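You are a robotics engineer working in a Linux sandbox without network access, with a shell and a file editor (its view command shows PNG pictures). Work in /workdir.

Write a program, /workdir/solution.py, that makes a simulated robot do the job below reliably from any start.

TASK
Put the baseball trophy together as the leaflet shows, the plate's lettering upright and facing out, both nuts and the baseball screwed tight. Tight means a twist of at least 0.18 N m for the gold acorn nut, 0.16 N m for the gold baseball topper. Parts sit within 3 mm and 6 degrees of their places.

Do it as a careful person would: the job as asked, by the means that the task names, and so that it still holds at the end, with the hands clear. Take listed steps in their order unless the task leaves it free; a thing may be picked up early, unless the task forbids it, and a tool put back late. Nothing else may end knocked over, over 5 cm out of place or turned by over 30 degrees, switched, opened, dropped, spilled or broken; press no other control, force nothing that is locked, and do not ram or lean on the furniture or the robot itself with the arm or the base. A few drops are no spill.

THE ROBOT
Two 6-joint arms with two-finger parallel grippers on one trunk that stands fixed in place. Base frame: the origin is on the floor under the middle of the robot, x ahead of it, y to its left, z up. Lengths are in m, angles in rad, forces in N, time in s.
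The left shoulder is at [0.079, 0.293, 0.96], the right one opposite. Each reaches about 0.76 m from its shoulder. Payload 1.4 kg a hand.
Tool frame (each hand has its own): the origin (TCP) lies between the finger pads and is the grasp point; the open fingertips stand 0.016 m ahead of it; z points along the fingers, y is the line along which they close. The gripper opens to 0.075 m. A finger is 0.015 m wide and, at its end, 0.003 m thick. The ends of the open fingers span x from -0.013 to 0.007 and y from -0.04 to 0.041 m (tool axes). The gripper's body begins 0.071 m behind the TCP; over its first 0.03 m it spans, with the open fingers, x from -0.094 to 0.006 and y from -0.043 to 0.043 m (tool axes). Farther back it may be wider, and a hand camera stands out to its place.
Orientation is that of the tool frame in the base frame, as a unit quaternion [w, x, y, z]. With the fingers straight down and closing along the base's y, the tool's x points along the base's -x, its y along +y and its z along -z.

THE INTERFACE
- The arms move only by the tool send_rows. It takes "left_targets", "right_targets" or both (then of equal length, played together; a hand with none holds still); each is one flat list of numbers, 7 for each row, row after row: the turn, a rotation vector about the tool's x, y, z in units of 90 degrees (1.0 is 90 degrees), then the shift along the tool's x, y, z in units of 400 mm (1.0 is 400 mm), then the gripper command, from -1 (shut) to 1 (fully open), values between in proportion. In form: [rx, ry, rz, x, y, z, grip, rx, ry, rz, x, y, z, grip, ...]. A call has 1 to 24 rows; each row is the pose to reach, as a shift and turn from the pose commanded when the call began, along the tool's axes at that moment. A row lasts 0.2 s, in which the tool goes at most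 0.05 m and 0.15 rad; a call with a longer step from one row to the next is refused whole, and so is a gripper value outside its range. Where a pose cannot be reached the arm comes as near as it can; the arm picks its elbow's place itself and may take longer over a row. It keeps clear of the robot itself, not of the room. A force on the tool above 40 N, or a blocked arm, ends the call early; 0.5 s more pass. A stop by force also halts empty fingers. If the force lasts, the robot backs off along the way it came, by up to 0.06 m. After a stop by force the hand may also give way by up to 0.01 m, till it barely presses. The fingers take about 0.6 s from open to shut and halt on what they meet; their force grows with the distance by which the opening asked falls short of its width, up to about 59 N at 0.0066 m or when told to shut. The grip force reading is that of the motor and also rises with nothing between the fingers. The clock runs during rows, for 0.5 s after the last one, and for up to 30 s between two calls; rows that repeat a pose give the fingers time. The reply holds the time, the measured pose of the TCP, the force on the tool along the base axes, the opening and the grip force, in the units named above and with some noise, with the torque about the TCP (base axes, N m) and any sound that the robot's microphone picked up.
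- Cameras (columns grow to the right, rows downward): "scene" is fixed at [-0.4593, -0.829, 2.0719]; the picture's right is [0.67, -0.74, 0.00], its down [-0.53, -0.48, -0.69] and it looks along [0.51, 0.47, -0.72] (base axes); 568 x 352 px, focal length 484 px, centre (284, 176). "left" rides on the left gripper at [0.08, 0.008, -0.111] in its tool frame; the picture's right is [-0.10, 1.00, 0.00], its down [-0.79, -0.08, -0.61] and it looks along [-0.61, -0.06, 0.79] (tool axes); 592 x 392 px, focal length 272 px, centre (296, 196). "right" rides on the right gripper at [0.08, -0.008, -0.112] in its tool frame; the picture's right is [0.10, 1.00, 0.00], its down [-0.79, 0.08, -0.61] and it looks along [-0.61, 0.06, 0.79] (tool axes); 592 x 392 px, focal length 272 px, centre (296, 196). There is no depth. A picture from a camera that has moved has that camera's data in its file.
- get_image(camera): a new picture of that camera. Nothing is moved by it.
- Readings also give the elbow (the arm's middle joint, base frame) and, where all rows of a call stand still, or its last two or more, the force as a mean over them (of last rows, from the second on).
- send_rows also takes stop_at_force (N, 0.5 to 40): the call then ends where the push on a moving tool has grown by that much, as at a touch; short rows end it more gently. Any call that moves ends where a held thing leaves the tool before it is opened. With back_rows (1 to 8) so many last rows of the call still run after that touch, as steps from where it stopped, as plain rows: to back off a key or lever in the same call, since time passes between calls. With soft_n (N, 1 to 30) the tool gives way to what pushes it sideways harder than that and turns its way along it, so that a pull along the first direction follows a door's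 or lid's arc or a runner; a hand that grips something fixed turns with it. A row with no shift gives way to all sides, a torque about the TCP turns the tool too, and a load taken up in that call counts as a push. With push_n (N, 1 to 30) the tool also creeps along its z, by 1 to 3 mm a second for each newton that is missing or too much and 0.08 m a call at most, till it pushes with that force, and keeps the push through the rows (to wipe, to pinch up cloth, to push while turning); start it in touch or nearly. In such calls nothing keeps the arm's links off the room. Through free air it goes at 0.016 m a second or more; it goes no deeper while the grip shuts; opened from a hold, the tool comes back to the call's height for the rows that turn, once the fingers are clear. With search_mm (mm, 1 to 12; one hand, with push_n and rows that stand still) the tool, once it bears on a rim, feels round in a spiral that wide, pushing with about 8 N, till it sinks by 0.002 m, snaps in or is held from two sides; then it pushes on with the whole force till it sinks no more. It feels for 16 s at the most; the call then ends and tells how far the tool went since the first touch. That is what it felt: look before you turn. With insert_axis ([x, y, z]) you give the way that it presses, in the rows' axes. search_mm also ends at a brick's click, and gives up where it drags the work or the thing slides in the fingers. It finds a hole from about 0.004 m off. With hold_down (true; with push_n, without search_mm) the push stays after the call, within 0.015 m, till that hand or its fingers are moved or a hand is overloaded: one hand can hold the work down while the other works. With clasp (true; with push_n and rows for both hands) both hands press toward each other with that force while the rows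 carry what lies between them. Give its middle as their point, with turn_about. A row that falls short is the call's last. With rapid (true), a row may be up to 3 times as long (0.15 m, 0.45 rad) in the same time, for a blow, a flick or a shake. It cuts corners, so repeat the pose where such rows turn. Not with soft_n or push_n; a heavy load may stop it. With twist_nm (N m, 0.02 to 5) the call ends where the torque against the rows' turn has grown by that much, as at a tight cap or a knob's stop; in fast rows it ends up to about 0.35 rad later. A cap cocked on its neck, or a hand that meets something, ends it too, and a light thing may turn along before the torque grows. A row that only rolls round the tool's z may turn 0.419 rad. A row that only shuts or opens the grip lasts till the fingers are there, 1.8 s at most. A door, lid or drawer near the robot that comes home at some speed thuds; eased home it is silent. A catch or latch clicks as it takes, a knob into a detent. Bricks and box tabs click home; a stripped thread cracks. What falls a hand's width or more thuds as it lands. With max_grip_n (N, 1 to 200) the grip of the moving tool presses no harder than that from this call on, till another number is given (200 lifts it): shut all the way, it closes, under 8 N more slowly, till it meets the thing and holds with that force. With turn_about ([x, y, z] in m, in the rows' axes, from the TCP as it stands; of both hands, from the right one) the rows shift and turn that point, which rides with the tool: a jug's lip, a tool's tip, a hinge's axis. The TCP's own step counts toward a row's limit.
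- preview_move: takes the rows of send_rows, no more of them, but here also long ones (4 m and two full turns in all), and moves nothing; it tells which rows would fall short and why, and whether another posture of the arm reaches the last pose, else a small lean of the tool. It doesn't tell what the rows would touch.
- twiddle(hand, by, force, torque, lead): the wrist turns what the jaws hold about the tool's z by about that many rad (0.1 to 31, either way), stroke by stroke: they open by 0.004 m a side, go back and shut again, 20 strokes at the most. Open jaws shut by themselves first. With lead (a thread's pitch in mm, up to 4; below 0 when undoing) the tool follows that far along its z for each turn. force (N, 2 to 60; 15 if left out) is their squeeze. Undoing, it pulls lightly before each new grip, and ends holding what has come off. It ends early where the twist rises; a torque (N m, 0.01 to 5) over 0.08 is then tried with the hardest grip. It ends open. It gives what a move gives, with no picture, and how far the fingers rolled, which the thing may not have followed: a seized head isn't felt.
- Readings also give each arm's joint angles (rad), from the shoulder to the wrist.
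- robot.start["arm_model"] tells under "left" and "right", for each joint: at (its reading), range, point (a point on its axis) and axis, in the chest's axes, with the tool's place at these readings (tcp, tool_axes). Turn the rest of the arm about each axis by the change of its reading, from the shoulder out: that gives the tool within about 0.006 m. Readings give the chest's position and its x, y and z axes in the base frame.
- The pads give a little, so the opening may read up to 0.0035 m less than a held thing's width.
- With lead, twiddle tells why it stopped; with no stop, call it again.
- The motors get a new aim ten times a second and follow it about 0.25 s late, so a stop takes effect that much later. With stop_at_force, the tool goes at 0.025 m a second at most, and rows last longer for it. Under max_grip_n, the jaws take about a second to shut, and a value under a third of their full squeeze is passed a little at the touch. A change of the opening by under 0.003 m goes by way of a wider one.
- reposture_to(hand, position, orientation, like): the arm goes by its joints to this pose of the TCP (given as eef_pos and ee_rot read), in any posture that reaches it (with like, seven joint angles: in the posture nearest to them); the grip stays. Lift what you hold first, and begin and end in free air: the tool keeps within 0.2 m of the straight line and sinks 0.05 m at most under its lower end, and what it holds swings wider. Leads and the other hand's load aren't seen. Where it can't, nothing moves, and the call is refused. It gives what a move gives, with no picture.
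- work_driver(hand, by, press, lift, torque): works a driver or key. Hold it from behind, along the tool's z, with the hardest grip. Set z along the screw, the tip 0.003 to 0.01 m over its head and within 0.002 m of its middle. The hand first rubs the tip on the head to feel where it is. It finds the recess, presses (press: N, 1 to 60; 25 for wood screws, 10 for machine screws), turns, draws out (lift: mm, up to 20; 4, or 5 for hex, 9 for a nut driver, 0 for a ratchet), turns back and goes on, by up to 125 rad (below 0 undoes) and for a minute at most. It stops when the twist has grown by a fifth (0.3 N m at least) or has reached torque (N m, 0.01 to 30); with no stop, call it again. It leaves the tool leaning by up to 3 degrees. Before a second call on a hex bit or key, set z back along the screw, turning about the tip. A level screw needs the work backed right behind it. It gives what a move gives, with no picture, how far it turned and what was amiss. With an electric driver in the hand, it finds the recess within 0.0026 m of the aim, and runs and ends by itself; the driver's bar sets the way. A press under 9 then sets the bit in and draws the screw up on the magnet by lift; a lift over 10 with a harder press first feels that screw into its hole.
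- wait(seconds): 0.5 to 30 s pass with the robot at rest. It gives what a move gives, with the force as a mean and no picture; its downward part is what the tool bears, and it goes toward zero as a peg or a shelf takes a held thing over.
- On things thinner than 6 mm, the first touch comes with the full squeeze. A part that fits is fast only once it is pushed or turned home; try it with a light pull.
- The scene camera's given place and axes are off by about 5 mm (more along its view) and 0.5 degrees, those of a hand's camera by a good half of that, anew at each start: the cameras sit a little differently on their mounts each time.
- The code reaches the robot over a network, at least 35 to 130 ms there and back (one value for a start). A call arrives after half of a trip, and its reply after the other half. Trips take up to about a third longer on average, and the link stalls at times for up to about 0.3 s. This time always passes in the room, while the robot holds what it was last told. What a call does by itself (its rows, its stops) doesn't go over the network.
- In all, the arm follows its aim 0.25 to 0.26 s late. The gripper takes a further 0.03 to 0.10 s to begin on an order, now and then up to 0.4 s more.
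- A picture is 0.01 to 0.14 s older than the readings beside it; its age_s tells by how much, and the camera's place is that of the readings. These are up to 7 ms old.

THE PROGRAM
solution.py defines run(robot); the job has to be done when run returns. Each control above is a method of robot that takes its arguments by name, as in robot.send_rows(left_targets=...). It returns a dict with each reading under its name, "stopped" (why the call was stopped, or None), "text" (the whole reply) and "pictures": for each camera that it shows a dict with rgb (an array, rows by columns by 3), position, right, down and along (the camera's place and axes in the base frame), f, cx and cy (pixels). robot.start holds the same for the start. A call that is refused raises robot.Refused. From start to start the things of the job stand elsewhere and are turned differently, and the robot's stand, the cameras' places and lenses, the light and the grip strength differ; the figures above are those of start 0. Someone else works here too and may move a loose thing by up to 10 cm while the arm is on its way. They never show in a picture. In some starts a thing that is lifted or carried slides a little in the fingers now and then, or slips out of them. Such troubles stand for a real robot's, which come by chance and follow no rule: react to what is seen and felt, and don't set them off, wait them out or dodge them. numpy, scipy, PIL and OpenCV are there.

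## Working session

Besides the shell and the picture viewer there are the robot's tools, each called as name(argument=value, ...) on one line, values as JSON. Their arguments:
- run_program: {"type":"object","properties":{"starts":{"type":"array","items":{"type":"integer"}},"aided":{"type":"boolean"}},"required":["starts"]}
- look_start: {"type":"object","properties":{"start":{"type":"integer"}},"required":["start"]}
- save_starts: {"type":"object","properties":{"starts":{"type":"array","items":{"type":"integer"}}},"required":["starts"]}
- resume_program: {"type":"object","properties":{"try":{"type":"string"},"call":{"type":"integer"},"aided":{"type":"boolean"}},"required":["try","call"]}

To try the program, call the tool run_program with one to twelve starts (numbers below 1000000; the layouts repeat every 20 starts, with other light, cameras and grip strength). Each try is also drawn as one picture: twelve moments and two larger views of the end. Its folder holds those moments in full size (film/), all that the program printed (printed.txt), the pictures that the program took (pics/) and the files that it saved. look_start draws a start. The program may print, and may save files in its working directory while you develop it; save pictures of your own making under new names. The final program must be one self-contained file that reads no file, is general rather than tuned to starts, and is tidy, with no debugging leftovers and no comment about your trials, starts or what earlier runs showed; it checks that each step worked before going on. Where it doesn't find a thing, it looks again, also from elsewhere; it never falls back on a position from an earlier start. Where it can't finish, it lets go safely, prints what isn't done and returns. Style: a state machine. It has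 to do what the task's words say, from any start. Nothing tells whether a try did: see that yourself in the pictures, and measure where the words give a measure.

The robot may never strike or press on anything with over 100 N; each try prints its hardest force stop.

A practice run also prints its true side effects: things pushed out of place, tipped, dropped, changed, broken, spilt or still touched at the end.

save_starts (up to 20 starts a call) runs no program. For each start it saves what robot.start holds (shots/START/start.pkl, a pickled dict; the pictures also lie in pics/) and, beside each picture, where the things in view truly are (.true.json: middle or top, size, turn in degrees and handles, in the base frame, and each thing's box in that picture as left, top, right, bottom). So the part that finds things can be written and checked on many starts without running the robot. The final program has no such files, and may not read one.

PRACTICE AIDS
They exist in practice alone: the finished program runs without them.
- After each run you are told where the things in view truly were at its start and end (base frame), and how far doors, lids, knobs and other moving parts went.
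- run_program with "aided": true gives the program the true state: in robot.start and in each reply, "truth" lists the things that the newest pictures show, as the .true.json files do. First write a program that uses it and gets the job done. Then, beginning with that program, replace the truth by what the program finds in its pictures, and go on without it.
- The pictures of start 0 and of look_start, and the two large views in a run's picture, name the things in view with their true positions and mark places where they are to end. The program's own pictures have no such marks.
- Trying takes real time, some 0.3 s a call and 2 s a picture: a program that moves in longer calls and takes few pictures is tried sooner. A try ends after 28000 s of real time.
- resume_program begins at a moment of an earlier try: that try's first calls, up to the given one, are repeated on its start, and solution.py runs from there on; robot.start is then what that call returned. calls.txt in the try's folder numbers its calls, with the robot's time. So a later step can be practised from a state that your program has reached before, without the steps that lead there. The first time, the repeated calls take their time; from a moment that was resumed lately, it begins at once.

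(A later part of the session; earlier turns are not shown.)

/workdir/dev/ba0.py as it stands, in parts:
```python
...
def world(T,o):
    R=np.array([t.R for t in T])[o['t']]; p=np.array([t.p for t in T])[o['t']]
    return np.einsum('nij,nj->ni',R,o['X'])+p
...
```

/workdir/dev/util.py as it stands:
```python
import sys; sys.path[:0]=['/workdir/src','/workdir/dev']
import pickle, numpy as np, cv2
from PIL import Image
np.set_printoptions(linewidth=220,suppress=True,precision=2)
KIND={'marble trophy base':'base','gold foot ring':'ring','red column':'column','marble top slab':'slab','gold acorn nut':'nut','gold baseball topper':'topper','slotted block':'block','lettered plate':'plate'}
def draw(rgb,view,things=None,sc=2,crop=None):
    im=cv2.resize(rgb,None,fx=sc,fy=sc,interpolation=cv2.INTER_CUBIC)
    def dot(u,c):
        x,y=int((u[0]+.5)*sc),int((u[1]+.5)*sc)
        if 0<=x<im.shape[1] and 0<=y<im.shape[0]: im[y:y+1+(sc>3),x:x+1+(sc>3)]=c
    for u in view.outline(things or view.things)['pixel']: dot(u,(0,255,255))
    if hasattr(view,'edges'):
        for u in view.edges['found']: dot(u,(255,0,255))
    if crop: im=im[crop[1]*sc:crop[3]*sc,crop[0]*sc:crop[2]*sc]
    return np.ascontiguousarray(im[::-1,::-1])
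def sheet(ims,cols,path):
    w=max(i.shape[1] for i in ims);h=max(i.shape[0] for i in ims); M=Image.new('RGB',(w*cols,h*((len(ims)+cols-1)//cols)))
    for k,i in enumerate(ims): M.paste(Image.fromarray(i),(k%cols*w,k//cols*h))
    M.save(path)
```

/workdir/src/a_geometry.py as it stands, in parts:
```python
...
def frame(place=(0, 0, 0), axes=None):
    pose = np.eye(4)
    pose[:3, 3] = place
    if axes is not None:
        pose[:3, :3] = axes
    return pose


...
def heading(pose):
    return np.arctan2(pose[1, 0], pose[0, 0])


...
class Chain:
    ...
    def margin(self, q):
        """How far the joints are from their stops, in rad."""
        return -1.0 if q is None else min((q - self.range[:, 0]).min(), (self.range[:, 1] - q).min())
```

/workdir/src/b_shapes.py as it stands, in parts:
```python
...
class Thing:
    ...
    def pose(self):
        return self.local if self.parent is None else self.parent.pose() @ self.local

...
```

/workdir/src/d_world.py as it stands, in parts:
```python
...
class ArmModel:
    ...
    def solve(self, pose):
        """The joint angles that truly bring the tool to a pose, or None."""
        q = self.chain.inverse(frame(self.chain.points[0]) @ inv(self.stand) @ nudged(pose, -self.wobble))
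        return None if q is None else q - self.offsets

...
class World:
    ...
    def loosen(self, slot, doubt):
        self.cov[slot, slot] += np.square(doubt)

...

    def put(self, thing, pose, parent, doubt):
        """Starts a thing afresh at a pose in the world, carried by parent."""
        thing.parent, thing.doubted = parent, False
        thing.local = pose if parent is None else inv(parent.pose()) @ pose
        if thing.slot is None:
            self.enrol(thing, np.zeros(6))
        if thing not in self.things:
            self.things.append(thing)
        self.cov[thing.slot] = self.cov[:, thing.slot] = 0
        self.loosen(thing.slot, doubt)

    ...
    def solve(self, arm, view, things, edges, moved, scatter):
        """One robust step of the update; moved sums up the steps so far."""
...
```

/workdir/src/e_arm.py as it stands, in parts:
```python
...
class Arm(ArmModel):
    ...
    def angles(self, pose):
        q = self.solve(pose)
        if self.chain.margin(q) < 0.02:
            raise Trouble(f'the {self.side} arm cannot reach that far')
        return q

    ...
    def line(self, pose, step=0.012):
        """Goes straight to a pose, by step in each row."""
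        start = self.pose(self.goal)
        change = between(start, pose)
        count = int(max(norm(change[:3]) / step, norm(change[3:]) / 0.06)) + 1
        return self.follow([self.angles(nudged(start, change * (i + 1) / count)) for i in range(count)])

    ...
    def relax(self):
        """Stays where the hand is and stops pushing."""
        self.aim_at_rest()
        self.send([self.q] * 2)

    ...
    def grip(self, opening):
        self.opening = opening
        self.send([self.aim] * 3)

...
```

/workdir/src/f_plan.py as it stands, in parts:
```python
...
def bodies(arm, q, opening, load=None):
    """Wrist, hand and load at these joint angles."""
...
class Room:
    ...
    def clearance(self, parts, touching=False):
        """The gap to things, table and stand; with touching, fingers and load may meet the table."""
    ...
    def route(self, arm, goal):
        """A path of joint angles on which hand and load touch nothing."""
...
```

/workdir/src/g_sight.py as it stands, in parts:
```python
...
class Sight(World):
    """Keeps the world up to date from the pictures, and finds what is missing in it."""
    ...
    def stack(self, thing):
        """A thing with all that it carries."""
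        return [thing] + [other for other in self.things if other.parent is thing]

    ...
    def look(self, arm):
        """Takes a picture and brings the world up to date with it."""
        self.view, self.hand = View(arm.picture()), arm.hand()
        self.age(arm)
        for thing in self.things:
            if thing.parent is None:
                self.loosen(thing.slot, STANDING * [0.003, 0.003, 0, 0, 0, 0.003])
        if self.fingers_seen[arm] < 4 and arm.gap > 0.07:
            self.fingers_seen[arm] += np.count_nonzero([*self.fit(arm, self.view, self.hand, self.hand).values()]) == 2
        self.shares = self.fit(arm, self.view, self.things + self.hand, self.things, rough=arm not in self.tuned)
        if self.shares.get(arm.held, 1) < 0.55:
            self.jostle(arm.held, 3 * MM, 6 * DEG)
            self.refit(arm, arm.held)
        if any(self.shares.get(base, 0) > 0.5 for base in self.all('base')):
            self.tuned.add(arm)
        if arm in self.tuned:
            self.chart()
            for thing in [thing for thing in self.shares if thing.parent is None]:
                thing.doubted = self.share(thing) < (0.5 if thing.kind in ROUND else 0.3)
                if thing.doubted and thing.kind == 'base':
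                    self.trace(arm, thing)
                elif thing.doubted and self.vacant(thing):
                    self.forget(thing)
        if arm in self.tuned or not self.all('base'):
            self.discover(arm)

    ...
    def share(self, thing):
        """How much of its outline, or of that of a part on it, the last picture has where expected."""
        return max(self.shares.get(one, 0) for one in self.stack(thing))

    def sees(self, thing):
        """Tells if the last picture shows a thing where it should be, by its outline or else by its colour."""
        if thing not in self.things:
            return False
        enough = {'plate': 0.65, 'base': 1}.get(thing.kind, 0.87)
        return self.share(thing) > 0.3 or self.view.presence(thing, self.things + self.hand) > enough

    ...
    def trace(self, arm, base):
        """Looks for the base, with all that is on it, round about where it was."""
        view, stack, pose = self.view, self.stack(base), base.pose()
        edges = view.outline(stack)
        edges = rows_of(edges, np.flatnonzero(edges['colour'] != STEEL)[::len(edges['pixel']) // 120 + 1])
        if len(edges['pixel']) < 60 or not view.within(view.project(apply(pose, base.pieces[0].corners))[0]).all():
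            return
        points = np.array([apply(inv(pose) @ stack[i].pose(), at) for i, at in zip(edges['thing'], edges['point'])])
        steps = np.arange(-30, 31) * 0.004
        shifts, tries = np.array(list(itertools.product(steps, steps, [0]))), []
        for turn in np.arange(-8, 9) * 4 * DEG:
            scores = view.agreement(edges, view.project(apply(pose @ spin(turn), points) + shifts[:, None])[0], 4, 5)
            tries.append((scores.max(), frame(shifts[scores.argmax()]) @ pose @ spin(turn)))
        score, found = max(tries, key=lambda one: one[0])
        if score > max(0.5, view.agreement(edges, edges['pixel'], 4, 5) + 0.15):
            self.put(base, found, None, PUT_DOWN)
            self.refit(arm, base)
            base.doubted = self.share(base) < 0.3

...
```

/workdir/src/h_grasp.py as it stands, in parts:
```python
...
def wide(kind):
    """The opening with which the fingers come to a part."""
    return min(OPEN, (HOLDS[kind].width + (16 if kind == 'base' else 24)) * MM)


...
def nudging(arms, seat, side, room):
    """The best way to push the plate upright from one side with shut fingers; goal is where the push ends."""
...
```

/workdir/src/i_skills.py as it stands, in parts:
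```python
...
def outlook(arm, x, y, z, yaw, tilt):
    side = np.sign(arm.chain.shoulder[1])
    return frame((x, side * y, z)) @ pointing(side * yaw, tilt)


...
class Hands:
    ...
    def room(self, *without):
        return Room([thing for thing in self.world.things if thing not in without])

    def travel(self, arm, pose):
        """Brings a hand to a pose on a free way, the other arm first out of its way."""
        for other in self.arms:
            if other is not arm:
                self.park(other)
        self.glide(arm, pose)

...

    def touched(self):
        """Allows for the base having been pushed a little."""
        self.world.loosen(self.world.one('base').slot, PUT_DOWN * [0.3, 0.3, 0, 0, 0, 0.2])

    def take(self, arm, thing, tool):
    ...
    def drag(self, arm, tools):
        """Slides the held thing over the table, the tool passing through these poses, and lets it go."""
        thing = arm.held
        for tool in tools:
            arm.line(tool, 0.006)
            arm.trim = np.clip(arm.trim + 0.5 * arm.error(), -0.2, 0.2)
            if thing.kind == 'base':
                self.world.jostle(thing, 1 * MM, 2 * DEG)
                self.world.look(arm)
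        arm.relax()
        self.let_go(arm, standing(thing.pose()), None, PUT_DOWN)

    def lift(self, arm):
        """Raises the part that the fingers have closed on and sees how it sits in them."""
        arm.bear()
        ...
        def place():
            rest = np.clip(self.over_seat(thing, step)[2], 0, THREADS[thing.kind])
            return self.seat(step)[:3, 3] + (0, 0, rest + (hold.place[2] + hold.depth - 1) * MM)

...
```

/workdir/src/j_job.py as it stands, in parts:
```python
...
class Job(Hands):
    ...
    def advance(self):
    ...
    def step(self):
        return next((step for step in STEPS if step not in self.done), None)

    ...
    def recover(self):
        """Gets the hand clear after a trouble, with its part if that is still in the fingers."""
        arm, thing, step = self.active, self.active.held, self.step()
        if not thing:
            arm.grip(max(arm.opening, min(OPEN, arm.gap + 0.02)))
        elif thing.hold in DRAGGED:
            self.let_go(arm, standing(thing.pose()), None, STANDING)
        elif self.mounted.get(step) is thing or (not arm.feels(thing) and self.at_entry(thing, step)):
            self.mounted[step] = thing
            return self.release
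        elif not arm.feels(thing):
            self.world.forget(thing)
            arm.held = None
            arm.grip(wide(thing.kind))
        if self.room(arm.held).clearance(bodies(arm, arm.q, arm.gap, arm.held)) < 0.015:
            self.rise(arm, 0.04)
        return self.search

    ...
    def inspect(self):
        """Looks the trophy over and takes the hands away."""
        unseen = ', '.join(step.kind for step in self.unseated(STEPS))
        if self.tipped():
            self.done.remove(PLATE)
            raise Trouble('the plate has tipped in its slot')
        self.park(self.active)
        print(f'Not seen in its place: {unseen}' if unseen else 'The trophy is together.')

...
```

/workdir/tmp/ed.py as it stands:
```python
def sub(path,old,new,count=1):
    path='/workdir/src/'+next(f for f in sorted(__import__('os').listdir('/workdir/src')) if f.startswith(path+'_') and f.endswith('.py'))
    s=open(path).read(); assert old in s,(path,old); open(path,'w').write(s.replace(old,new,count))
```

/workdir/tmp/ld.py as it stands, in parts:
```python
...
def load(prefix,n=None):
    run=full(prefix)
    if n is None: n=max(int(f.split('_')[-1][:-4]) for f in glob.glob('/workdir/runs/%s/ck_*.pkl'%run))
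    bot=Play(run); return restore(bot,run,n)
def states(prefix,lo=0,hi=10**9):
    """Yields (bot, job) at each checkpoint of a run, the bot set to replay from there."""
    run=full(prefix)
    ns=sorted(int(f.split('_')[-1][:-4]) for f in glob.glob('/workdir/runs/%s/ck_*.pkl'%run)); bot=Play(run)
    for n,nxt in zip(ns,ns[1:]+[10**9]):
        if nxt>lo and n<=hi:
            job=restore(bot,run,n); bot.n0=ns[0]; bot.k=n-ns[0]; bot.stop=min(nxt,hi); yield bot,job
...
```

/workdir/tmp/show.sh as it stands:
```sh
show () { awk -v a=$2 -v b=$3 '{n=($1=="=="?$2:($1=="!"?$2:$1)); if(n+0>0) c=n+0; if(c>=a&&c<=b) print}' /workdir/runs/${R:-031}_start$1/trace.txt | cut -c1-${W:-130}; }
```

```bash
cd /workdir && source tmp/show.sh; W=150 R=047 show 105 345 495 | grep -v 'follow\|swing\|settle\|over\|grip'
```

```text
350 look r ba0.35 nu0.68 sl0.93 co0.29 ri0.69 bl0.98 ri0.45 
357 look r ba0.32 co0.55 nu0.71 sl0.94 co0.20 ri0.81 bl0.96 ri0.50 
364 look r ba0.30 nu0.63 sl0.92 co0.30 ri0.88 bl0.97 ri0.50 
  ! 366 send_rows stopped in row 7 (right hand): the torque grew by the amount asked; the commanded pose is now the measured one {}
377 look r ba0.29 nu0.45 sl0.47 co0.57 ri0.66 bl0.96 ri0.28 
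  ! 379 send_rows stopped in row 4 (right hand): the torque grew by the amount asked; the commanded pose is now the measured one {}
390 look r ba0.26 nu0.50 sl0.45 co0.57 ri0.66 bl0.96 ri0.00 
  ! 392 send_rows stopped in row 4 (right hand): the torque grew by the amount asked; the commanded pose is now the measured one {}
403 look r ba0.23 nu0.52 sl0.45 co0.43 ri0.72 bl0.97 ri0.00 
  ! 405 send_rows stopped in row 4 (right hand): the torque grew by the amount asked; the commanded pose is now the measured one {}
416 look r ba0.17 co0.00 nu0.74 sl0.37 co0.29 ri0.59 bl0.97 ri0.00 
  ! 418 send_rows stopped in row 4 (right hand): the torque grew by the amount asked; the commanded pose is now the measured one {}
  ! 425 send_rows stopped in row 7 (right hand): the torque grew by the amount asked; the commanded pose is now the measured one {}
433 look r ba0.00 nu0.87 to0.85 nu0.93 sl0.12 ri0.81 bl1.00 
== 433 choose
== 433 fetch nut right [0.58 0.04] tilt 40 ferry [ 0.46 -0.24]
436 look r to0.70 nu0.91 bl0.95 
438 look r to0.56 nu0.89 bl0.92 
444 look r to0.60 nu0.82 bl0.97 | held [ 4.8 -0.  16.2] [-0.2  0.3  2.9]
== 444 ferry
447 look r nu0.75 | held [ 4.9 -0.  16.1] [ -0.3   0.4 -30.4]
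452 look r nu0.96 
== 452 choose
== 452 fetch nut right [ 0.46 -0.24] tilt 0 mount [ 0.34 -0.16]
454 look r ba0.00 nu0.85 
456 look r ba0.00 nu0.96 
462 look r ba0.00 nu1.00 | held [ 1.2  0.  18.7] [  0.2  -0.1 -30.5]
== 462 mount
464 look r ba0.00 nu0.91 to1.00 nu0.82 sl0.00 ri0.73 bl0.96 ri0.00 | held [ 1.2  0.1 18.1] [  0.1   0.4 -49.1]
468 look r ba0.00 nu0.85 to1.00 nu0.82 sl0.00 ri0.74 bl1.00 pl0.00 ri0.00 | held [ 1.2  0.1 18. ] [  0.1  -0.1 -49.7]
472 look r ba0.00 nu0.89 to1.00 nu0.77 sl0.00 ri0.74 bl1.00 pl0.00 ri0.00 | held [ 1.2  0.2 18. ] [ -0.3   0.5 -49.3]
476 look r ba0.00 nu0.89 to1.00 nu0.82 sl0.00 ri0.74 bl1.00 pl0.00 ri0.00 | held [ 1.2  0.2 18. ] [ -0.2  -0.2 -49.3]
480 look r ba0.00 nu0.92 to1.00 nu0.79 sl0.00 ri0.70 bl1.00 pl0.00 ri0.00 | held [ 1.2  0.2 18. ] [  0.1   0.1 -49.3]
483 look r ba0.00 nu0.84 to1.00 nu0.82 sl0.00 ri0.74 bl1.00 pl0.00 ri0.00 | held [ 1.2  0.3 18. ] [  0.    0.3 -49.3]
485 look r ba0.00 nu0.90 nu0.70 sl0.00 co0.36 ri0.72 pl0.00 ri0.00 | held [ 1.4  0.2 18.2] [ -0.2   0.5 -49.3]
== 487 release
== 489 confirm
490 look r ba0.00 nu0.82 sl0.00 
== 490 tighten
493 look r ba0.00 nu0.92 nu0.53 sl0.25 bl0.93 ri0.00 
495 look r ba0.00 nu0.89 nu0.69 sl0.29 ri0.95 bl0.93 ri0.00 
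```

```bash
cd /workdir && source tmp/show.sh; W=120 R=047 show 105 330 433 | grep -v 'over' | awk '/swing/{printf "%s/%s ", $2,$4; next} /follow/{ if(!f++) print; next} {f=0; print}'; cat dev/rec.py
```

```text
330 grip gap 25.9 59.2
332 follow r err [ 1.2 -3.  -3.1] [-0.3 -0.  -0.1] trim [0 0 0 0 0 0] F [ 3.  1. -1.]
-1.68/0.05 333 grip gap 49.8 0.1
335 follow r err [-1.   1.1 -0.6] [0.4 0.3 0.1] trim [0 0 0 0 0 0] F [ 4.  2. -0.]
2.05/-0.04 336 look r ba0.32 co0.60 nu0.77 sl0.94 co0.30 ri0.71 bl0.96 ri0.45 
337 grip gap 25.3 59.0
339 follow r err [ 1.2 -2.5 -1.3] [-0.4 -0.2  0.5] trim [0 0 0 0 0 0] F [2. 2. 0.]
-1.68/0.07 340 grip gap 50.3 0.0
342 follow r err [ 0.3 -0.4 -0.4] [ 0.2  0.4 -0.4] trim [0 0 0 0 0 0] F [2. 3. 1.]
2.05/-0.04 343 look r ba0.32 co0.60 nu0.83 sl0.93 co0.33 ri0.74 bl0.97 ri0.45 
344 grip gap 25.4 58.7
346 follow r err [ 1.5 -2.6 -0.6] [-0.4  0.1  0.5] trim [0 0 0 0 0 0] F [3. 0. 1.]
-1.68/0.04 347 grip gap 50.3 0.1
349 follow r err [-0.3  1.8 -0.8] [0.2 0.3 0.1] trim [0 0 0 0 0 0] F [2. 3. 1.]
2.05/-0.01 350 look r ba0.35 nu0.68 sl0.93 co0.29 ri0.69 bl0.98 ri0.45 
351 grip gap 25.2 59.4
353 follow r err [ 1.2 -3.1 -2.1] [-0.3 -0.1  0. ] trim [0 0 0 0 0 0] F [3. 3. 0.]
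-1.68/0.11 354 grip gap 50.3 0.1
356 follow r err [-0.2 -0.1 -0.1] [ 0.2  0.3 -0.3] trim [0 0 0 0 0 0] F [ 3.  2. -0.]
2.05/0.01 357 look r ba0.32 co0.55 nu0.71 sl0.94 co0.20 ri0.81 bl0.96 ri0.50 
358 grip gap 25.1 59.0
360 follow r err [ 0.9 -2.7 -0.9] [-0.3 -0.  -0.1] trim [0 0 0 0 0 0] F [3. 2. 1.]
-1.68/0.05 361 grip gap 50.2 0.0
363 follow r err [-0.6  0.9 -0.2] [ 0.3  0.2 -0.1] trim [0 0 0 0 0 0] F [3. 4. 1.]
2.05/-0.03 364 look r ba0.30 nu0.63 sl0.92 co0.30 ri0.88 bl0.97 ri0.50 
365 grip gap 25.7 58.9
  ! 366 send_rows stopped in row 7 (right hand): the torque grew by the amount asked; the commanded pose is now the meas
368 follow r err [-1.3 -0.1 -0.7] [-0.   0.3  0.3] trim [0 0 0 0 0 0] F [-3. -2. -0.]
1.43/0.03 1.39/0.07 1.35/0.06 1.31/0.02 -1.68/0.04 374 grip gap 50.5 0.0
376 follow r err [-0.6  0.3 -1.2] [-0.   0.4 -0.1] trim [0 0 0 0 0 0] F [2. 3. 0.]
2.05/-0.07 377 look r ba0.29 nu0.45 sl0.47 co0.57 ri0.66 bl0.96 ri0.28 
378 grip gap 25.5 58.8
  ! 379 send_rows stopped in row 4 (right hand): the torque grew by the amount asked; the commanded pose is now the meas
381 follow r err [-0.4 -1.6 -1.5] [ 0.   0.4 -0.1] trim [0 0 0 0 0 0] F [-3. -4.  1.]
1.68/0.04 1.64/0.03 1.60/0.08 1.56/0.03 -1.68/0.06 387 grip gap 49.8 0.1
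389 follow r err [-1.1 -1.2 -1.4] [ 0.1  0.4 -0.1] trim [0 0 0 0 0 0] F [ 3.  4. -0.]
2.05/-0.08 390 look r ba0.26 nu0.50 sl0.45 co0.57 ri0.66 bl0.96 ri0.00 
391 grip gap 25.9 58.6
  ! 392 send_rows stopped in row 4 (right hand): the torque grew by the amount asked; the commanded pose is now the meas
394 follow r err [-1.6 -0.9 -1.7] [ 0.   0.4 -0. ] trim [0 0 0 0 0 0] F [-4. -5. -1.]
1.64/0.08 1.60/0.05 1.56/0.04 1.52/0.08 -1.68/0.06 400 grip gap 49.8 0.1
402 follow r err [-0.4 -0.9 -1.6] [ 0.1  0.5 -0.4] trim [0 0 0 0 0 0] F [1. 1. 0.]
2.05/0.00 403 look r ba0.23 nu0.52 sl0.45 co0.43 ri0.72 bl0.97 ri0.00 
404 grip gap 26.0 58.6
  ! 405 send_rows stopped in row 4 (right hand): the torque grew by the amount asked; the commanded pose is now the meas
407 follow r err [-1.1 -1.  -1.5] [-0.   0.5 -0.2] trim [0 0 0 0 0 0] F [-4. -5.  0.]
1.68/0.07 1.64/0.07 1.60/0.10 1.56/0.06 -1.68/0.07 413 grip gap 49.8 0.0
415 follow r err [-1.1  0.2 -0.8] [0.2 0.4 0. ] trim [0 0 0 0 0 0] F [ 0.  2. -1.]
2.05/-0.05 416 look r ba0.17 co0.00 nu0.74 sl0.37 co0.29 ri0.59 bl0.97 ri0.00 
417 grip gap 25.8 59.3
  ! 418 send_rows stopped in row 4 (right hand): the torque grew by the amount asked; the commanded pose is now the meas
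420 follow r err [-1.5 -0.4 -1.2] [ 0.2  0.4 -0.2] trim [0 0 0 0 0 0] F [-3. -3. -1.]
1.70/0.07 1.66/0.10 1.62/0.03 1.58/0.05   ! 425 send_rows stopped in row 7 (right hand): the torque grew by the amount asked; the commanded pose is now the meas
427 follow r err [-0.1 -1.5 -1.8] [0.1 0.1 1.9] trim [0 0 0 0 0 0] F [ 2.  1. -2.]
-1.37/0.30 -1.41/0.42 -1.45/0.45 431 grip gap 49.9 0.0
432 follow r err [-0.7 -0.3 -1.2] [0.  0.4 0.2] trim [0 0 0 0 0 0] F [-1. -0. -3.]
433 look r ba0.00 nu0.87 to0.85 nu0.93 sl0.12 ri0.81 bl1.00 
== 433 choose
== 433 fetch nut right [0.58 0.04] tilt 40 ferry [ 0.46 -0.24]
"""Recording / replaying robot wrappers."""
from util import *
import copy
def pack(r):
    r=dict(r)
    if r.get('pictures'):
        r['pictures']={c:dict(p,rgb=cv2.imencode('.png',p['rgb'],[cv2.IMWRITE_PNG_COMPRESSION,1])[1]) for c,p in r['pictures'].items()}
    return r
def unpack(r):
    r=dict(r)
    if r.get('pictures'): r['pictures']={c:dict(p,rgb=cv2.imdecode(p['rgb'],1)) for c,p in r['pictures'].items()}
    return r
class Rec:
    n0=0
    def __init__(s,robot): s.robot=robot; s.start=robot.start; s.Refused=robot.Refused; s.log=[('start',{},pack(robot.start))]; s.truth=robot.start.get('truth',[]); s.last=robot.start
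    def __getattr__(s,name):
        def call(**a):
            try: r=getattr(s.robot,name)(**a)
            except s.Refused as e: s.log.append((name,a,{'refused':str(e)})); print('REFUSED',name,e); raise
            s.log.append((name,a,pack(r))); s.truth=r.get('truth',s.truth); s.last=r
            extra={k:v for k,v in r.items() if not k.startswith(('left_','right_','chest','time_s','text','stops so','pictures','truth','stopped','arm_model','taken')) and 'allow a turn' not in k}
            if extra or r.get('stopped'): print('  !',s.n,name,r.get('stopped'),extra)
            return r
        return call
    @property
    def n(s): return len(s.log)-1+s.n0
    def save(s): pickle.dump(s.log,open('log.pkl','wb'))
class End(BaseException): pass
class Play:
    n0=0
    n=property(lambda s:s.k+s.n0)
    def save(s): pass
    class Refused(Exception): pass
    def __init__(s,run,stop=10**9):
        s.log=pickle.load(open('/workdir/runs/%s/log.pkl'%run,'rb')); s.start=s.last=unpack(s.log[0][2]); s.k=0; s.stop=stop; s.truth=s.start.get('truth',[])
    def __getattr__(s,name):
        def call(**a):
            s.k+=1
            if s.k>=len(s.log) or s.n>s.stop: raise End('end of log')
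            n,b,r=s.log[s.k]
            if n!=name: raise End('diverged at %d: %s vs %s'%(s.n,name,n))
            if 'refused' in r: raise s.Refused(r['refused'])
            s.truth=r.get('truth',s.truth); s.last=unpack(r); return s.last
        return call
```

```bash
cd /workdir && cat > tmp/t51.py <<'E'
# replays a run's screwing and prints the trophy's believed and true pose at each look
from ld import *
import io,contextlib
run,lo,hi=sys.argv[1],int(sys.argv[2]),int(sys.argv[3])
first=True
for bot,job in states(run,lo,hi):
    if job.state.__name__!='tighten': continue
    out=[]
    f=Sight.look
    def g(W,arm,f=f):
        f(W,arm); b=W.one('base'); t=[x for x in bot.truth if 'slab' in x['name']]; s=W.one('slab')
        out.append('%d yaw %.1f pos %s true %s %s | %s'%(bot.n,heading(b.pose())/DEG,np.round(s.place()[:2]*1000,1),t and t[0]['yaw'],t and np.round(np.array(t[0]['centre'][:2])*1000,1),' '.join('%s%.2f'%(t.kind[:2],x) for t,x in W.shares.items())))
    Sight.look=g
    with contextlib.redirect_stdout(io.StringIO()):
        try: job.advance()
        except End as e: out.append(str(e))
    Sight.look=f
    print('\n'.join(out))
E
cd tmp && python t51.py 047_start105 330 433
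```

```text
327 yaw -94.2 pos [ 351.1 -100.8] true 86.0 [346. -97.] | ba0.31 nu0.71 sl0.87 ri0.64 bl0.93 ri0.54
329 yaw -94.1 pos [ 351.  -100.8] true 86.0 [346. -97.] | ba0.32 co0.55 nu0.71 sl0.88 co0.20 ri0.81 bl0.96 ri0.65
336 yaw -94.2 pos [ 350.9 -100.7] true 86.0 [346. -97.] | ba0.32 co0.60 nu0.77 sl0.94 co0.30 ri0.71 bl0.96 ri0.45
343 yaw -94.3 pos [ 350.7 -100.6] true 86.0 [346. -96.] | ba0.32 co0.60 nu0.83 sl0.93 co0.33 ri0.74 bl0.97 ri0.45
350 yaw -94.5 pos [ 350.6 -100.6] true 86.0 [345. -96.] | ba0.35 nu0.68 sl0.93 co0.29 ri0.69 bl0.98 ri0.45
357 yaw -94.5 pos [ 350.6 -100.6] true 86.0 [345. -96.] | ba0.32 co0.55 nu0.71 sl0.94 co0.20 ri0.81 bl0.96 ri0.50
364 yaw -94.6 pos [ 350.6 -100.6] true 86.0 [345. -96.] | ba0.30 nu0.63 sl0.92 co0.30 ri0.88 bl0.97 ri0.50
377 yaw -94.6 pos [ 350.6 -100.5] true 84.0 [343. -95.] | ba0.29 nu0.45 sl0.47 co0.57 ri0.66 bl0.96 ri0.28
390 yaw -94.7 pos [ 350.6 -100.4] true 83.0 [342. -95.] | ba0.26 nu0.50 sl0.45 co0.57 ri0.66 bl0.96 ri0.00
403 yaw -94.7 pos [ 350.5 -100.3] true 83.0 [341. -94.] | ba0.23 nu0.52 sl0.45 co0.43 ri0.72 bl0.97 ri0.00
416 yaw -94.7 pos [ 350.5 -100.1] true 81.0 [339. -93.] | ba0.17 co0.00 nu0.74 sl0.37 co0.29 ri0.59 bl0.97 ri0.00
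433 yaw -94.4 pos [348.8 -97.8] true 78.0 [335. -91.] | ba0.00 nu0.87 to0.85 nu0.93 sl0.12 ri0.81 bl1.00
```

```bash
cd /workdir/tmp && python - <<'E'
from ed import sub
sub('d','''    def put(self, thing, pose, parent, doubt):''','''    def swivel(self, thing, pivot, turn):
        """Allows for a standing thing having turned about a pivot."""
        lever = turn * np.r_[np.cross((0, 0, 1), thing.place() - pivot), 0, 0, 1]
        self.cov[np.ix_(thing.slot, thing.slot)] += np.outer(lever, lever)

    def put(self, thing, pose, parent, doubt):''')
sub('i','''                arm.relax()
                self.touched()
            arm.grip(wide(thing.kind))
''','''                arm.relax()
            arm.grip(wide(thing.kind))
            self.touched()
            self.world.swivel(thing.parent, thing.place(), 2 * DEG)
''')
sub('i','''    def touched(self):
        """Allows for the base having been pushed a little."""
        self.world.loosen(self.world.one('base').slot, PUT_DOWN * [0.3, 0.3, 0, 0, 0, 0.2])
''','''    def touched(self, much=1):
        """Allows for the base having been pushed a little."""
        for base in self.world.all('base'):
            self.world.loosen(base.slot, much * PUT_DOWN * [0.3, 0.3, 0, 0, 0, 0.2])
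''')
sub('g','''        enough = {'plate': 0.65, 'base': 1}.get(thing.kind, 0.87)
''','''        if thing.kind == 'base':  # a round part on it does not tell how it is turned
            return any(self.shares.get(one, 0) > 0.3 for one in self.stack(thing) if one.kind not in ROUND)
        enough = 0.65 if thing.kind == 'plate' else 0.87
''')
sub('g','''                thing.doubted = self.share(thing) < (0.5 if thing.kind in ROUND else 0.3)
''','''                faint = self.share(thing) < (0.5 if thing.kind in ROUND else 0.3)
                thing.doubted = faint or thing.doubted and not self.sees(thing)
''')
sub('g','base.doubted = self.share(base) < 0.3','base.doubted = not self.sees(base)')
sub('j','''        arm, thing, step = self.active, self.active.held, self.step()
        if not thing:''','''        arm, thing, step = self.active, self.active.held, self.step()
        self.touched(3)
        if not thing:''')
sub('j','self.done.remove(PLATE)','self.done.discard(PLATE)')
E
python t51.py 047_start105 330 433
```

```text
327 yaw -94.2 pos [ 351.1 -100.8] true 86.0 [346. -97.] | ba0.31 nu0.71 sl0.87 ri0.64 bl0.93 ri0.54
329 yaw -94.1 pos [ 351.  -100.8] true 86.0 [346. -97.] | ba0.32 co0.55 nu0.71 sl0.88 co0.20 ri0.81 bl0.96 ri0.65
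336 yaw -94.3 pos [ 350.7 -100.5] true 86.0 [346. -97.] | ba0.32 co0.60 nu0.71 sl0.91 co0.40 ri0.77 bl0.96 ri0.48
343 yaw -94.9 pos [ 350.2 -100.2] true 86.0 [346. -96.] | ba0.30 co0.60 nu0.76 sl0.93 co0.43 ri0.81 bl0.97 ri0.55
350 yaw -95.0 pos [ 349.9 -100.1] true 86.0 [345. -96.] | ba0.36 nu0.73 sl0.95 co0.52 ri0.78 bl0.97 ri0.45
357 yaw -95.1 pos [ 350.  -100.1] true 86.0 [345. -96.] | ba0.32 co0.55 nu0.64 sl0.91 co0.45 ri0.81 bl0.96 ri0.52
364 yaw -95.1 pos [ 349.9 -100. ] true 86.0 [345. -96.] | ba0.30 nu0.59 sl0.89 co0.40 ri0.72 bl0.97 ri0.55
377 yaw -96.5 pos [347.8 -99.2] true 84.0 [343. -95.] | ba0.32 nu0.53 sl1.00 co0.57 ri0.76 bl0.95 ri0.48
390 yaw -97.7 pos [346.2 -98.4] true 83.0 [342. -95.] | ba0.35 nu0.50 sl0.95 co0.48 ri0.79 bl0.96 ri0.48
403 yaw -98.0 pos [345.6 -98.1] true 83.0 [341. -94.] | ba0.33 co0.70 nu0.47 sl0.95 co0.36 ri0.79 bl0.96 ri0.55
416 yaw -99.8 pos [343.2 -96.9] true 81.0 [339. -93.] | ba0.32 co0.55 nu0.53 sl0.98 co0.32 ri0.76 bl0.96 ri0.65
433 yaw -102.8 pos [339.5 -95.4] true 78.0 [335. -91.] | ba0.97 nu0.83 to0.90 nu0.97 sl0.84 ri1.00 bl1.00
```

```bash
cd /workdir && cat runs/047_start107/printed.txt | cut -c1-300 | head -20; grep -n 'Trouble\|^==' runs/047_start107/trace2.txt | head -40; cat > tmp/t52.py <<'E'
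# plans the push on the plate and the way to it for finished trophies
from ld import *
import time
for r in sum((sorted(glob.glob('/workdir/runs/%s*'%p)) for p in sys.argv[1:]),[]):
    J=load(os.path.basename(r))
    if PLATE not in J.mounted: continue
    seat=J.seat(PLATE); out=[]
    for side in (-1,1):
        t=time.time(); room=J.room(J.mounted[PLATE]); p=nudging(J.arms,seat,side,room)
        if p:
            a=p.arm; z=(inv(seat)@p.goal); a.gap=a.opening=0; res=[]
            for back in (0.025,0.04,0.06,0.08):
                T=p.tool@frame((0,0,-back)); q=a.solve(T); ok=''
                if a.chain.margin(q)<0.02: res.append('unreach'); continue
                for o in (PARKED,OUTLOOKS[0]):
                    a.goal=a.angles(outlook(a,*o))
                    try: J.room().route(a,q); ok+='y'
                    except Trouble: ok+='N'
                res.append('%.0f%s'%(J.room().clearance(bodies(a,q,0))*1000,ok))
            out.append('%s c%.1f z%s %s'%(p.arm.side[0],p.cost,np.round(z[:3,2],1),' '.join(res)))
        else: out.append('NONE')
    print(r[-11:],np.round(seat[:2,3],2),round(heading(seat)/DEG),' | '.join(out),flush=True)
E
cd tmp; python t52.py 047_start107
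```

```text
648 follow r err [-1.4  1.4 -2.1] [ 0.2  0.3 -0. ] trim [0 0 0 0 0 0] F [-1.  3. -2.]
The trophy is together.

tipping failed the right arm finds no free way
tipped to -1 at 649 true [(0, [0.375, -0.33, 0.766])] insp 653 0.0 [0]; 
tipped to 1 at 674 true [(9, [0.377, -0.331, 0.766])] insp 686 1.0 [9]; stra 689 1.0 [9]; stra 692 1.0 [9]; stra 695 1.0 [9]; stra 698 1.0 [9]; stra 701 1.0 [9]; stra 704 1.0 [9]; 
tipping failed the right arm finds no free way
tipped to -1 at 708 true [(9, [0.377, -0.331, 0.766])] Traceback (most recent call last):
  File "/workdir/dev/harness.py", line 10, in run
    try: body(bot)
         ~~~~^^^^^
  File "solution.py", line 4, in body
    job=Job(bot); drive(bot,job); tiptest(bot,job,[-1,1,-1,1])
                                  ~~~~~~~^^^^^^^^^^^^^^^^^^^^^
  File "/workdir/dev/tiptest.py", line 18, in tiptest
    name=job.state.__name__; print('==',bot.n,name); job.advance()
                                                     ~~~~~~~~~~~^^
  File "/workdir/src/j_job.py", line 21, in advance
    self.state = self.state()
                 ~~~~~~~~~~^^
1:== tipping -1
3:== 649 inspect
19:== tipping 1
40:== 674 inspect
62:Trouble: the plate has tipped in its slot
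63:== 686 recover
65:== 687 search
67:== 688 choose
68:== 688 straighten
70:Trouble: the right arm finds no free way
71:== 689 recover
73:== 690 search
75:== 691 choose
76:== 691 straighten
78:Trouble: the right arm finds no free way
79:== 692 recover
81:== 693 search
83:== 694 choose
84:== 694 straighten
86:Trouble: the right arm finds no free way
87:== 695 recover
89:== 696 search
91:== 697 choose
92:== 697 straighten
94:Trouble: the right arm finds no free way
95:== 698 recover
97:== 699 search
99:== 700 choose
100:== 700 straighten
102:Trouble: the right arm finds no free way
103:== 701 recover
105:== 702 search
107:== 703 choose
108:== 703 straighten
110:Trouble: the right arm finds no free way
111:== 704 give_up
115:== tipping -1
117:== 708 inspect
47_start107 [ 0.37 -0.33] -104 r c0.5 z[ 0.1  0.5 -0.8] 27yy 30yy 30yy 30yy | r c1.1 z[ 0.   0.8 -0.6] 12NN 15NN 30yy 21yy
```

```bash
cd /workdir/tmp && python - <<'E'
from ed import sub
sub('h','for back in (0, 0.012, 0.025)], 0))','for back in np.linspace(0, 1.3 * BACK_OFF, 6)], 0))')
sub('i','''        self.travel(arm, base.pose() @ start @ frame((0, 0, -0.025)))
''','''        self.travel(arm, base.pose() @ start @ clear)
''')
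sub('i','''        arm.line(pose @ frame((0, 0, -0.025)), 0.006)
''','''        arm.line(pose @ clear, 0.006)
''')
sub('i','''        base = self.world.one('base')
        start, end = inv''','''        base, clear = self.world.one('base'), frame((0, 0, -1.3 * BACK_OFF))
        start, end = inv''')
sub('i','for back in (0.014, 0):','for back in (0.03, 0.014, 0):')
E
sed -i 's/(0.025,0.04,0.06,0.08)/(0.065,)/' t52.py; timeout 550 python t52.py 042_ 038_
```

```text
042_start60 [ 0.35 -0.19] -93 l c0.4 z[ 0.1  0.5 -0.9] 30yy | l c0.9 z[ 0.   0.7 -0.7] 30yy
042_start61 [ 0.39 -0.19] -93 r c0.5 z[ 0.1  0.5 -0.8] 30yy | l c0.9 z[ 0.2  0.7 -0.7] 30yy
042_start62 [0.32 0.  ] -97 r c0.3 z[ 0.1  0.5 -0.9] 20yy | r c0.8 z[ 0.   0.7 -0.7] 21yy
042_start65 [ 0.31 -0.1 ] -98 r c0.6 z[ 0.1  0.5 -0.9] 12yy | r c0.9 z[-0.   0.7 -0.7] 17yy
042_start67 [ 0.35 -0.2 ] -95 l c0.4 z[ 0.1  0.5 -0.8] 30yy | l c0.9 z[ 0.2  0.7 -0.7] 30yy
042_start70 [ 0.31 -0.16] -94 r c0.7 z[ 0.1  0.5 -0.9] 10yy | l c0.9 z[ 0.   0.7 -0.7] 18yy
042_start71 [ 0.34 -0.2 ] -95 l c0.4 z[ 0.1  0.5 -0.9] 27yy | l c0.8 z[-0.   0.7 -0.7] 19yy
042_start72 [ 0.31 -0.15] -97 r c0.6 z[ 0.1  0.5 -0.9] 12yy | l c0.9 z[ 0.   0.7 -0.7] 10yy
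042_start73 [ 0.38 -0.16] -92 l c0.4 z[ 0.1  0.5 -0.9] 30yy | l c0.8 z[ 0.   0.8 -0.6] 30yy
042_start74 [ 0.31 -0.18] -95 r c0.8 z[ 0.1  0.5 -0.9] 9yy | l c0.9 z[ 0.   0.7 -0.7] 14yy
042_start77 [ 0.37 -0.26] -93 r c0.5 z[ 0.1  0.5 -0.8] 30yy | r c1.1 z[ 0.   0.7 -0.7] 30yy
042_start97 [ 0.37 -0.25] -94 r c0.5 z[ 0.1  0.5 -0.8] 30yy | r c1.0 z[ 0.   0.8 -0.6] 30yy
038_start42 [0.31 0.01] -100 r c0.3 z[ 0.1  0.5 -0.9] 22yy | r c0.8 z[-0.   0.7 -0.7] 23yy
038_start43 [ 0.35 -0.18] -97 l c0.4 z[ 0.   0.6 -0.8] 30yy | l c0.8 z[ 0.   0.7 -0.7] 30yy
038_start44 [ 0.33 -0.19] -96 l c0.4 z[ 0.1  0.5 -0.9] 19yy | r c0.9 z[-0.   0.7 -0.7] 15yy
038_start45 [ 0.31 -0.09] -97 r c0.7 z[ 0.1  0.5 -0.9] 11yy | r c0.8 z[-0.   0.7 -0.7] 19yy
038_start46 [ 0.32 -0.16] -94 r c0.4 z[ 0.1  0.5 -0.9] 18yy | l c0.8 z[ 0.2  0.7 -0.7] 17yy
038_start48 [ 0.35 -0.18] -93 l c0.4 z[ 0.1  0.5 -0.9] 30yy | l c0.8 z[ 0.   0.7 -0.7] 30yy
038_start49 [ 0.39 -0.22] -113 r c0.4 z[ 0.1  0.5 -0.8] 30yy | r c0.8 z[ 0.   0.8 -0.6] 30yy
038_start55 [ 0.31 -0.16] -95 r c0.4 z[ 0.1  0.5 -0.9] 17yy | l c0.9 z[ 0.2  0.7 -0.7] 11yy
038_start56 [ 0.34 -0.2 ] -85 l c0.4 z[ 0.3  0.4 -0.9] 22yy | l c0.8 z[ 0.2  0.7 -0.7] 25yy
038_start57 [ 0.37 -0.26] -93 r c0.5 z[ 0.   0.6 -0.8] 30yy | r c1.1 z[-0.   0.7 -0.7] 30yy
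038_start58 [ 0.33 -0.18] -93 l c0.4 z[ 0.1  0.5 -0.9] 28yy | l c0.8 z[-0.   0.7 -0.7] 20yy
038_start59 [ 0.33 -0.16] -94 l c0.4 z[ 0.   0.5 -0.9] 26yy | l c0.8 z[ 0.   0.7 -0.7] 17yy
```

run_program(starts=[105,107,62,70], aided=true)

```text
start 105: the program ran to its end; ended at 1633 s after 797 calls; force stops 0; side effects: none; picture: runs/048_start105/film.png
truly, at the start (base frame, m): lettered plate middle [0.437, 0.12, 0.744], turned -113.0 degrees; gold foot ring middle [0.627, 0.099, 0.728], turned 66.0 degrees; red column middle [0.394, 0.033, 0.762], turned -94.0 degrees; gold foot ring middle [0.435, -0.231, 0.728], turned 61.0 degrees; red column middle [0.427, -0.421, 0.762], turned -115.0 degrees; marble top slab middle [0.336, -0.317, 0.733], turned 98.0 degrees; gold acorn nut middle [0.568, 0.049, 0.74], turned 107.0 degrees; gold acorn nut middle [0.55, -0.321, 0.74], turned -44.0 degrees; gold baseball topper middle [0.488, 0.237, 0.763], turned 100.0 degrees; slotted block middle [0.437, 0.12, 0.726], turned -113.0 degrees; marble trophy base middle [0.504, -0.092, 0.796], turned -93.0 degrees; leaflet middle [0.78, -0.12, 0.853], turned -93.0 degrees
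truly, at the end (base frame, m): lettered plate middle [0.3, -0.083, 0.766], turned -103.0 degrees; gold foot ring middle [0.321, -0.152, 0.752], turned -69.0 degrees; red column middle [0.322, -0.151, 0.802], turned 170.0 degrees; gold foot ring middle [0.351, -0.031, 0.752], turned 62.0 degrees; red column middle [0.35, -0.03, 0.802], turned -100.0 degrees; marble top slab middle [0.336, -0.092, 0.858], turned 77.0 degrees; gold acorn nut middle [0.322, -0.152, 0.877], turned -20.0 degrees; gold acorn nut middle [0.35, -0.031, 0.877], turned -128.0 degrees; gold baseball topper middle [0.336, -0.092, 0.9], turned 70.0 degrees; marble trophy base middle [0.326, -0.089, 0.796], turned -103.0 degrees; slotted block middle [0.436, 0.119, 0.726], turned -113.0 degrees; folded grey jeans middle [0.55, 0.678, 0.76], turned -92.0 degrees; folded grey jeans middle [0.558, 0.679, 0.733], turned -95.0 degrees
700 follow l err [-2.7 -3.3 -2.7] [-0.2  0.6  0.1] trim [0 0 0 0 0 0] F [ 0. -0. -1.]
Not seen in its place: plate

tipped to -1 at 719 true [(0, [0.297, -0.082, 0.766])] insp 726 0.0 [0]; 
tipped to 1 at 745 true [(9, [0.3, -0.083, 0.766])] insp 751 1.0 [9]; stra 776 0.0 [9]; Traceback (most recent call last):
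  File "/workdir/dev/harness.py", line 10, in run
    try: body(bot)
         ~~~~^^^^^
  File "solution.py", line 4, in body
    job=Job(bot); drive(bot,job); tiptest(bot,job,[-1,1,-1,1])
                                  ~~~~~~~^^^^^^^^^^^^^^^^^^^^^
  File "/workdir/dev/tiptest.py", line 19, in tiptest
    if name in('straighten','inspect','confirm'): print(name[:4],bot.n,job.tipped(),[t[0] for t in tilt(bot)],end='; ',file=out)
                                                                       ~~~~~~~~~~^^
  File "/workdir/src/j_job.py", line 235, in tipped
    top = apply(inv(self.seat(PLATE)) @ self.mounted[PLATE].pose(), (0, 0, 0.04))
                                        ~~~~~~~~~~~~^^^^^^^
KeyError: Step(kind='plate', place=(0, -30.3, 26), entry=34)

start 107: the program ran to its end; ended at 1532 s after 772 calls; force stops 0; side effects: none; picture: runs/048_start107/film.png
truly, at the start (base frame, m): lettered plate middle [0.459, 0.089, 0.744], turned -83.0 degrees; gold foot ring middle [0.692, 0.106, 0.728], turned 55.0 degrees; red column middle [0.643, 0.063, 0.762], turned -106.0 degrees; gold foot ring middle [0.489, -0.218, 0.728], turned 66.0 degrees; red column middle [0.408, -0.137, 0.762], turned -156.0 degrees; marble top slab middle [0.427, -0.361, 0.733], turned 63.0 degrees; gold acorn nut middle [0.454, 0.221, 0.74], turned -33.0 degrees; gold acorn nut middle [0.634, -0.348, 0.74], turned -77.0 degrees; gold baseball topper middle [0.409, -0.026, 0.763], turned 96.0 degrees; slotted block middle [0.459, 0.089, 0.726], turned -83.0 degrees; marble trophy base middle [0.575, -0.092, 0.796], turned -93.0 degrees
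truly, at the end (base frame, m): lettered plate middle [0.376, -0.332, 0.766], turned -105.0 degrees; gold foot ring middle [0.396, -0.401, 0.752], turned 25.0 degrees; red column middle [0.427, -0.282, 0.802], turned 120.0 degrees; gold foot ring middle [0.428, -0.281, 0.752], turned 82.0 degrees; red column middle [0.395, -0.402, 0.802], turned 145.0 degrees; marble top slab middle [0.412, -0.34, 0.858], turned 75.0 degrees; gold acorn nut middle [0.396, -0.401, 0.877], turned -136.0 degrees; gold acorn nut middle [0.428, -0.281, 0.877], turned -104.0 degrees; gold baseball topper middle [0.412, -0.34, 0.9], turned 46.0 degrees; marble trophy base middle [0.402, -0.339, 0.796], turned -105.0 degrees
659 follow r err [-0.7 -0.5 -2.4] [0.1 0.5 0.1] trim [0 0 0 0 0 0] F [-2.  3. -3.]
The trophy is together.

tipped to -1 at 675 true [(0, [0.373, -0.331, 0.766])] insp 679 0.0 [0]; 
tipped to 1 at 700 true [(9, [0.376, -0.332, 0.766])] insp 708 1.0 [9]; stra 728 0.0 [9]; conf 734 1.0 [9]; stra 750 0.0 [9]; Traceback (most recent call last):
  File "/workdir/dev/harness.py", line 10, in run
    try: body(bot)
         ~~~~^^^^^
  File "solution.py", line 4, in body
    job=Job(bot); drive(bot,job); tiptest(bot,job,[-1,1,-1,1])
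                                  ~~~~~~~^^^^^^^^^^^^^^^^^^^^^
  File "/workdir/dev/tiptest.py", line 19, in tiptest
    if name in('straighten','inspect','confirm'): print(name[:4],bot.n,job.tipped(),[t[0] for t in tilt(bot)],end='; ',file=out)
                                                                       ~~~~~~~~~~^^
  File "/workdir/src/j_job.py", line 235, in tipped
    top = apply(inv(self.seat(PLATE)) @ self.mounted[PLATE].pose(), (0, 0, 0.04))
                                        ~~~~~~~~~~~~^^^^^^^
KeyError: Step(kind='plate', place=(0, -30.3, 26), entry=34)

start 62: the program ran to its end; ended at 1740 s after 857 calls; force stops 0; side effects: none; picture: runs/048_start62/film.png
truly, at the start (base frame, m): lettered plate middle [0.395, 0.182, 0.744], turned -93.0 degrees; gold foot ring middle [0.55, 0.197, 0.728], turned 13.0 degrees; red column middle [0.609, 0.155, 0.762], turned 140.0 degrees; gold foot ring middle [0.544, -0.179, 0.728], turned 35.0 degrees; red column middle [0.411, -0.41, 0.762], turned 146.0 degrees; marble top slab middle [0.479, -0.308, 0.733], turned -47.0 degrees; gold acorn nut middle [0.41, 0.305, 0.74], turned -108.0 degrees; gold acorn nut middle [0.375, -0.147, 0.74], turned 104.0 degrees; gold baseball topper middle [0.418, 0.418, 0.763], turned -67.0 degrees; slotted block middle [0.395, 0.182, 0.726], turned -93.0 degrees; marble trophy base middle [0.504, -0.021, 0.796], turned -93.0 degrees
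truly, at the end (base frame, m): lettered plate middle [0.312, 0.004, 0.766], turned -96.0 degrees; gold foot ring middle [0.358, 0.062, 0.752], turned -97.0 degrees; red column middle [0.358, 0.061, 0.802], turned 134.0 degrees; gold foot ring middle [0.346, -0.061, 0.752], turned -48.0 degrees; red column middle [0.345, -0.061, 0.802], turned 171.0 degrees; marble top slab middle [0.353, 0.0, 0.858], turned 84.0 degrees; gold acorn nut middle [0.359, 0.062, 0.877], turned -154.0 degrees; gold acorn nut middle [0.346, -0.062, 0.877], turned 106.0 degrees; gold baseball topper middle [0.353, 0.0, 0.9], turned -102.0 degrees; folded grey jeans middle [0.55, 0.749, 0.76], turned -92.0 degrees
611 follow l err [-0.6 -0.1  0.3] [ 0.2  0.2 -0.3] trim [0 0 0 0 0 0] F [2. 3. 1.]
The trophy is together.

tipped to -1 at 628 true [(9, [0.31, 0.005, 0.766])] insp 654 -0.0 [9]; 
tipped to 1 at 670 true [(9, [0.315, 0.004, 0.766])] insp 679 1.0 [9]; stra 704 -0.0 [9]; conf 708 1.0 [9]; stra 729 -0.0 [0]; conf 732 -0.0 [0]; insp 737 -0.0 [0]; 
tipped to -1 at 754 true [(9, [0.31, 0.004, 0.766])] insp 791 -0.0 [9]; 
tipped to 1 at 808 true [(9, [0.315, 0.003, 0.766])] insp 818 1.0 [9]; stra 841 -0.0 [0]; conf 854 -0.0 [0]; insp 857 -0.0 [0];

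start 70: the program ran to its end; ended at 1814 s after 899 calls; force stops 0; side effects: none; picture: runs/048_start70/film.png
truly, at the start (base frame, m): lettered plate middle [0.391, 0.22, 0.744], turned -68.0 degrees; gold foot ring middle [0.525, 0.178, 0.728], turned 55.0 degrees; red column middle [0.441, 0.114, 0.762], turned -42.0 degrees; gold foot ring middle [0.555, -0.202, 0.728], turned 54.0 degrees; red column middle [0.557, -0.281, 0.762], turned 44.0 degrees; marble top slab middle [0.375, -0.239, 0.733], turned -69.0 degrees; gold acorn nut middle [0.382, 0.083, 0.74], turned -38.0 degrees; gold acorn nut middle [0.61, -0.318, 0.74], turned -68.0 degrees; gold baseball topper middle [0.448, 0.415, 0.763], turned 38.0 degrees; slotted block middle [0.391, 0.22, 0.726], turned -68.0 degrees; marble trophy base middle [0.504, -0.021, 0.796], turned -93.0 degrees
truly, at the end (base frame, m): lettered plate middle [0.308, -0.155, 0.766], turned -95.0 degrees; gold foot ring middle [0.343, -0.22, 0.752], turned -83.0 degrees; red column middle [0.344, -0.22, 0.802], turned -90.0 degrees; gold foot ring middle [0.354, -0.097, 0.752], turned -35.0 degrees; red column middle [0.353, -0.096, 0.802], turned 146.0 degrees; marble top slab middle [0.348, -0.158, 0.858], turned -94.0 degrees; gold acorn nut middle [0.354, -0.097, 0.877], turned 171.0 degrees; gold acorn nut middle [0.343, -0.22, 0.877], turned -103.0 degrees; gold baseball topper middle [0.348, -0.158, 0.9], turned -73.0 degrees; marble trophy base middle [0.338, -0.158, 0.796], turned -95.0 degrees; slotted block middle [0.388, 0.219, 0.726], turned -68.0 degrees
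685 follow r err [-1.9 -0.2 -0.7] [-0.1  0.4 -0. ] trim [0 0 0 0 0 0] F [ 1. -1.  0.]
The trophy is together.

tipped to -1 at 702 true [(7, [0.306, -0.155, 0.766])] insp 729 -1.0 [7]; stra 749 0.0 [0]; conf 754 0.0 [0]; insp 759 0.0 [0]; 
tipped to 1 at 777 true [(6, [0.31, -0.156, 0.766])] insp 782 0.0 [6]; 
tipped to -1 at 801 true [(9, [0.306, -0.155, 0.766])] insp 829 -0.0 [9]; 
tipped to 1 at 847 true [(6, [0.31, -0.156, 0.766])] insp 853 1.0 [6]; stra 873 0.0 [0]; Traceback (most recent call last):
  File "/workdir/dev/harness.py", line 10, in run
    try: body(bot)
         ~~~~^^^^^
  File "solution.py", line 4, in body
    job=Job(bot); drive(bot,job); tiptest(bot,job,[-1,1,-1,1])
                                  ~~~~~~~^^^^^^^^^^^^^^^^^^^^^
  File "/workdir/dev/tiptest.py", line 19, in tiptest
    if name in('straighten','inspect','confirm'): print(name[:4],bot.n,job.tipped(),[t[0] for t in tilt(bot)],end='; ',file=out)
                                                                       ~~~~~~~~~~^^
  File "/workdir/src/j_job.py", line 235, in tipped
    top = apply(inv(self.seat(PLATE)) @ self.mounted[PLATE].pose(), (0, 0, 0.04))
                                        ~~~~~~~~~~~~^^^^^^^
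KeyError: Step(kind='plate', place=(0, -30.3, 26), entry=34)
```

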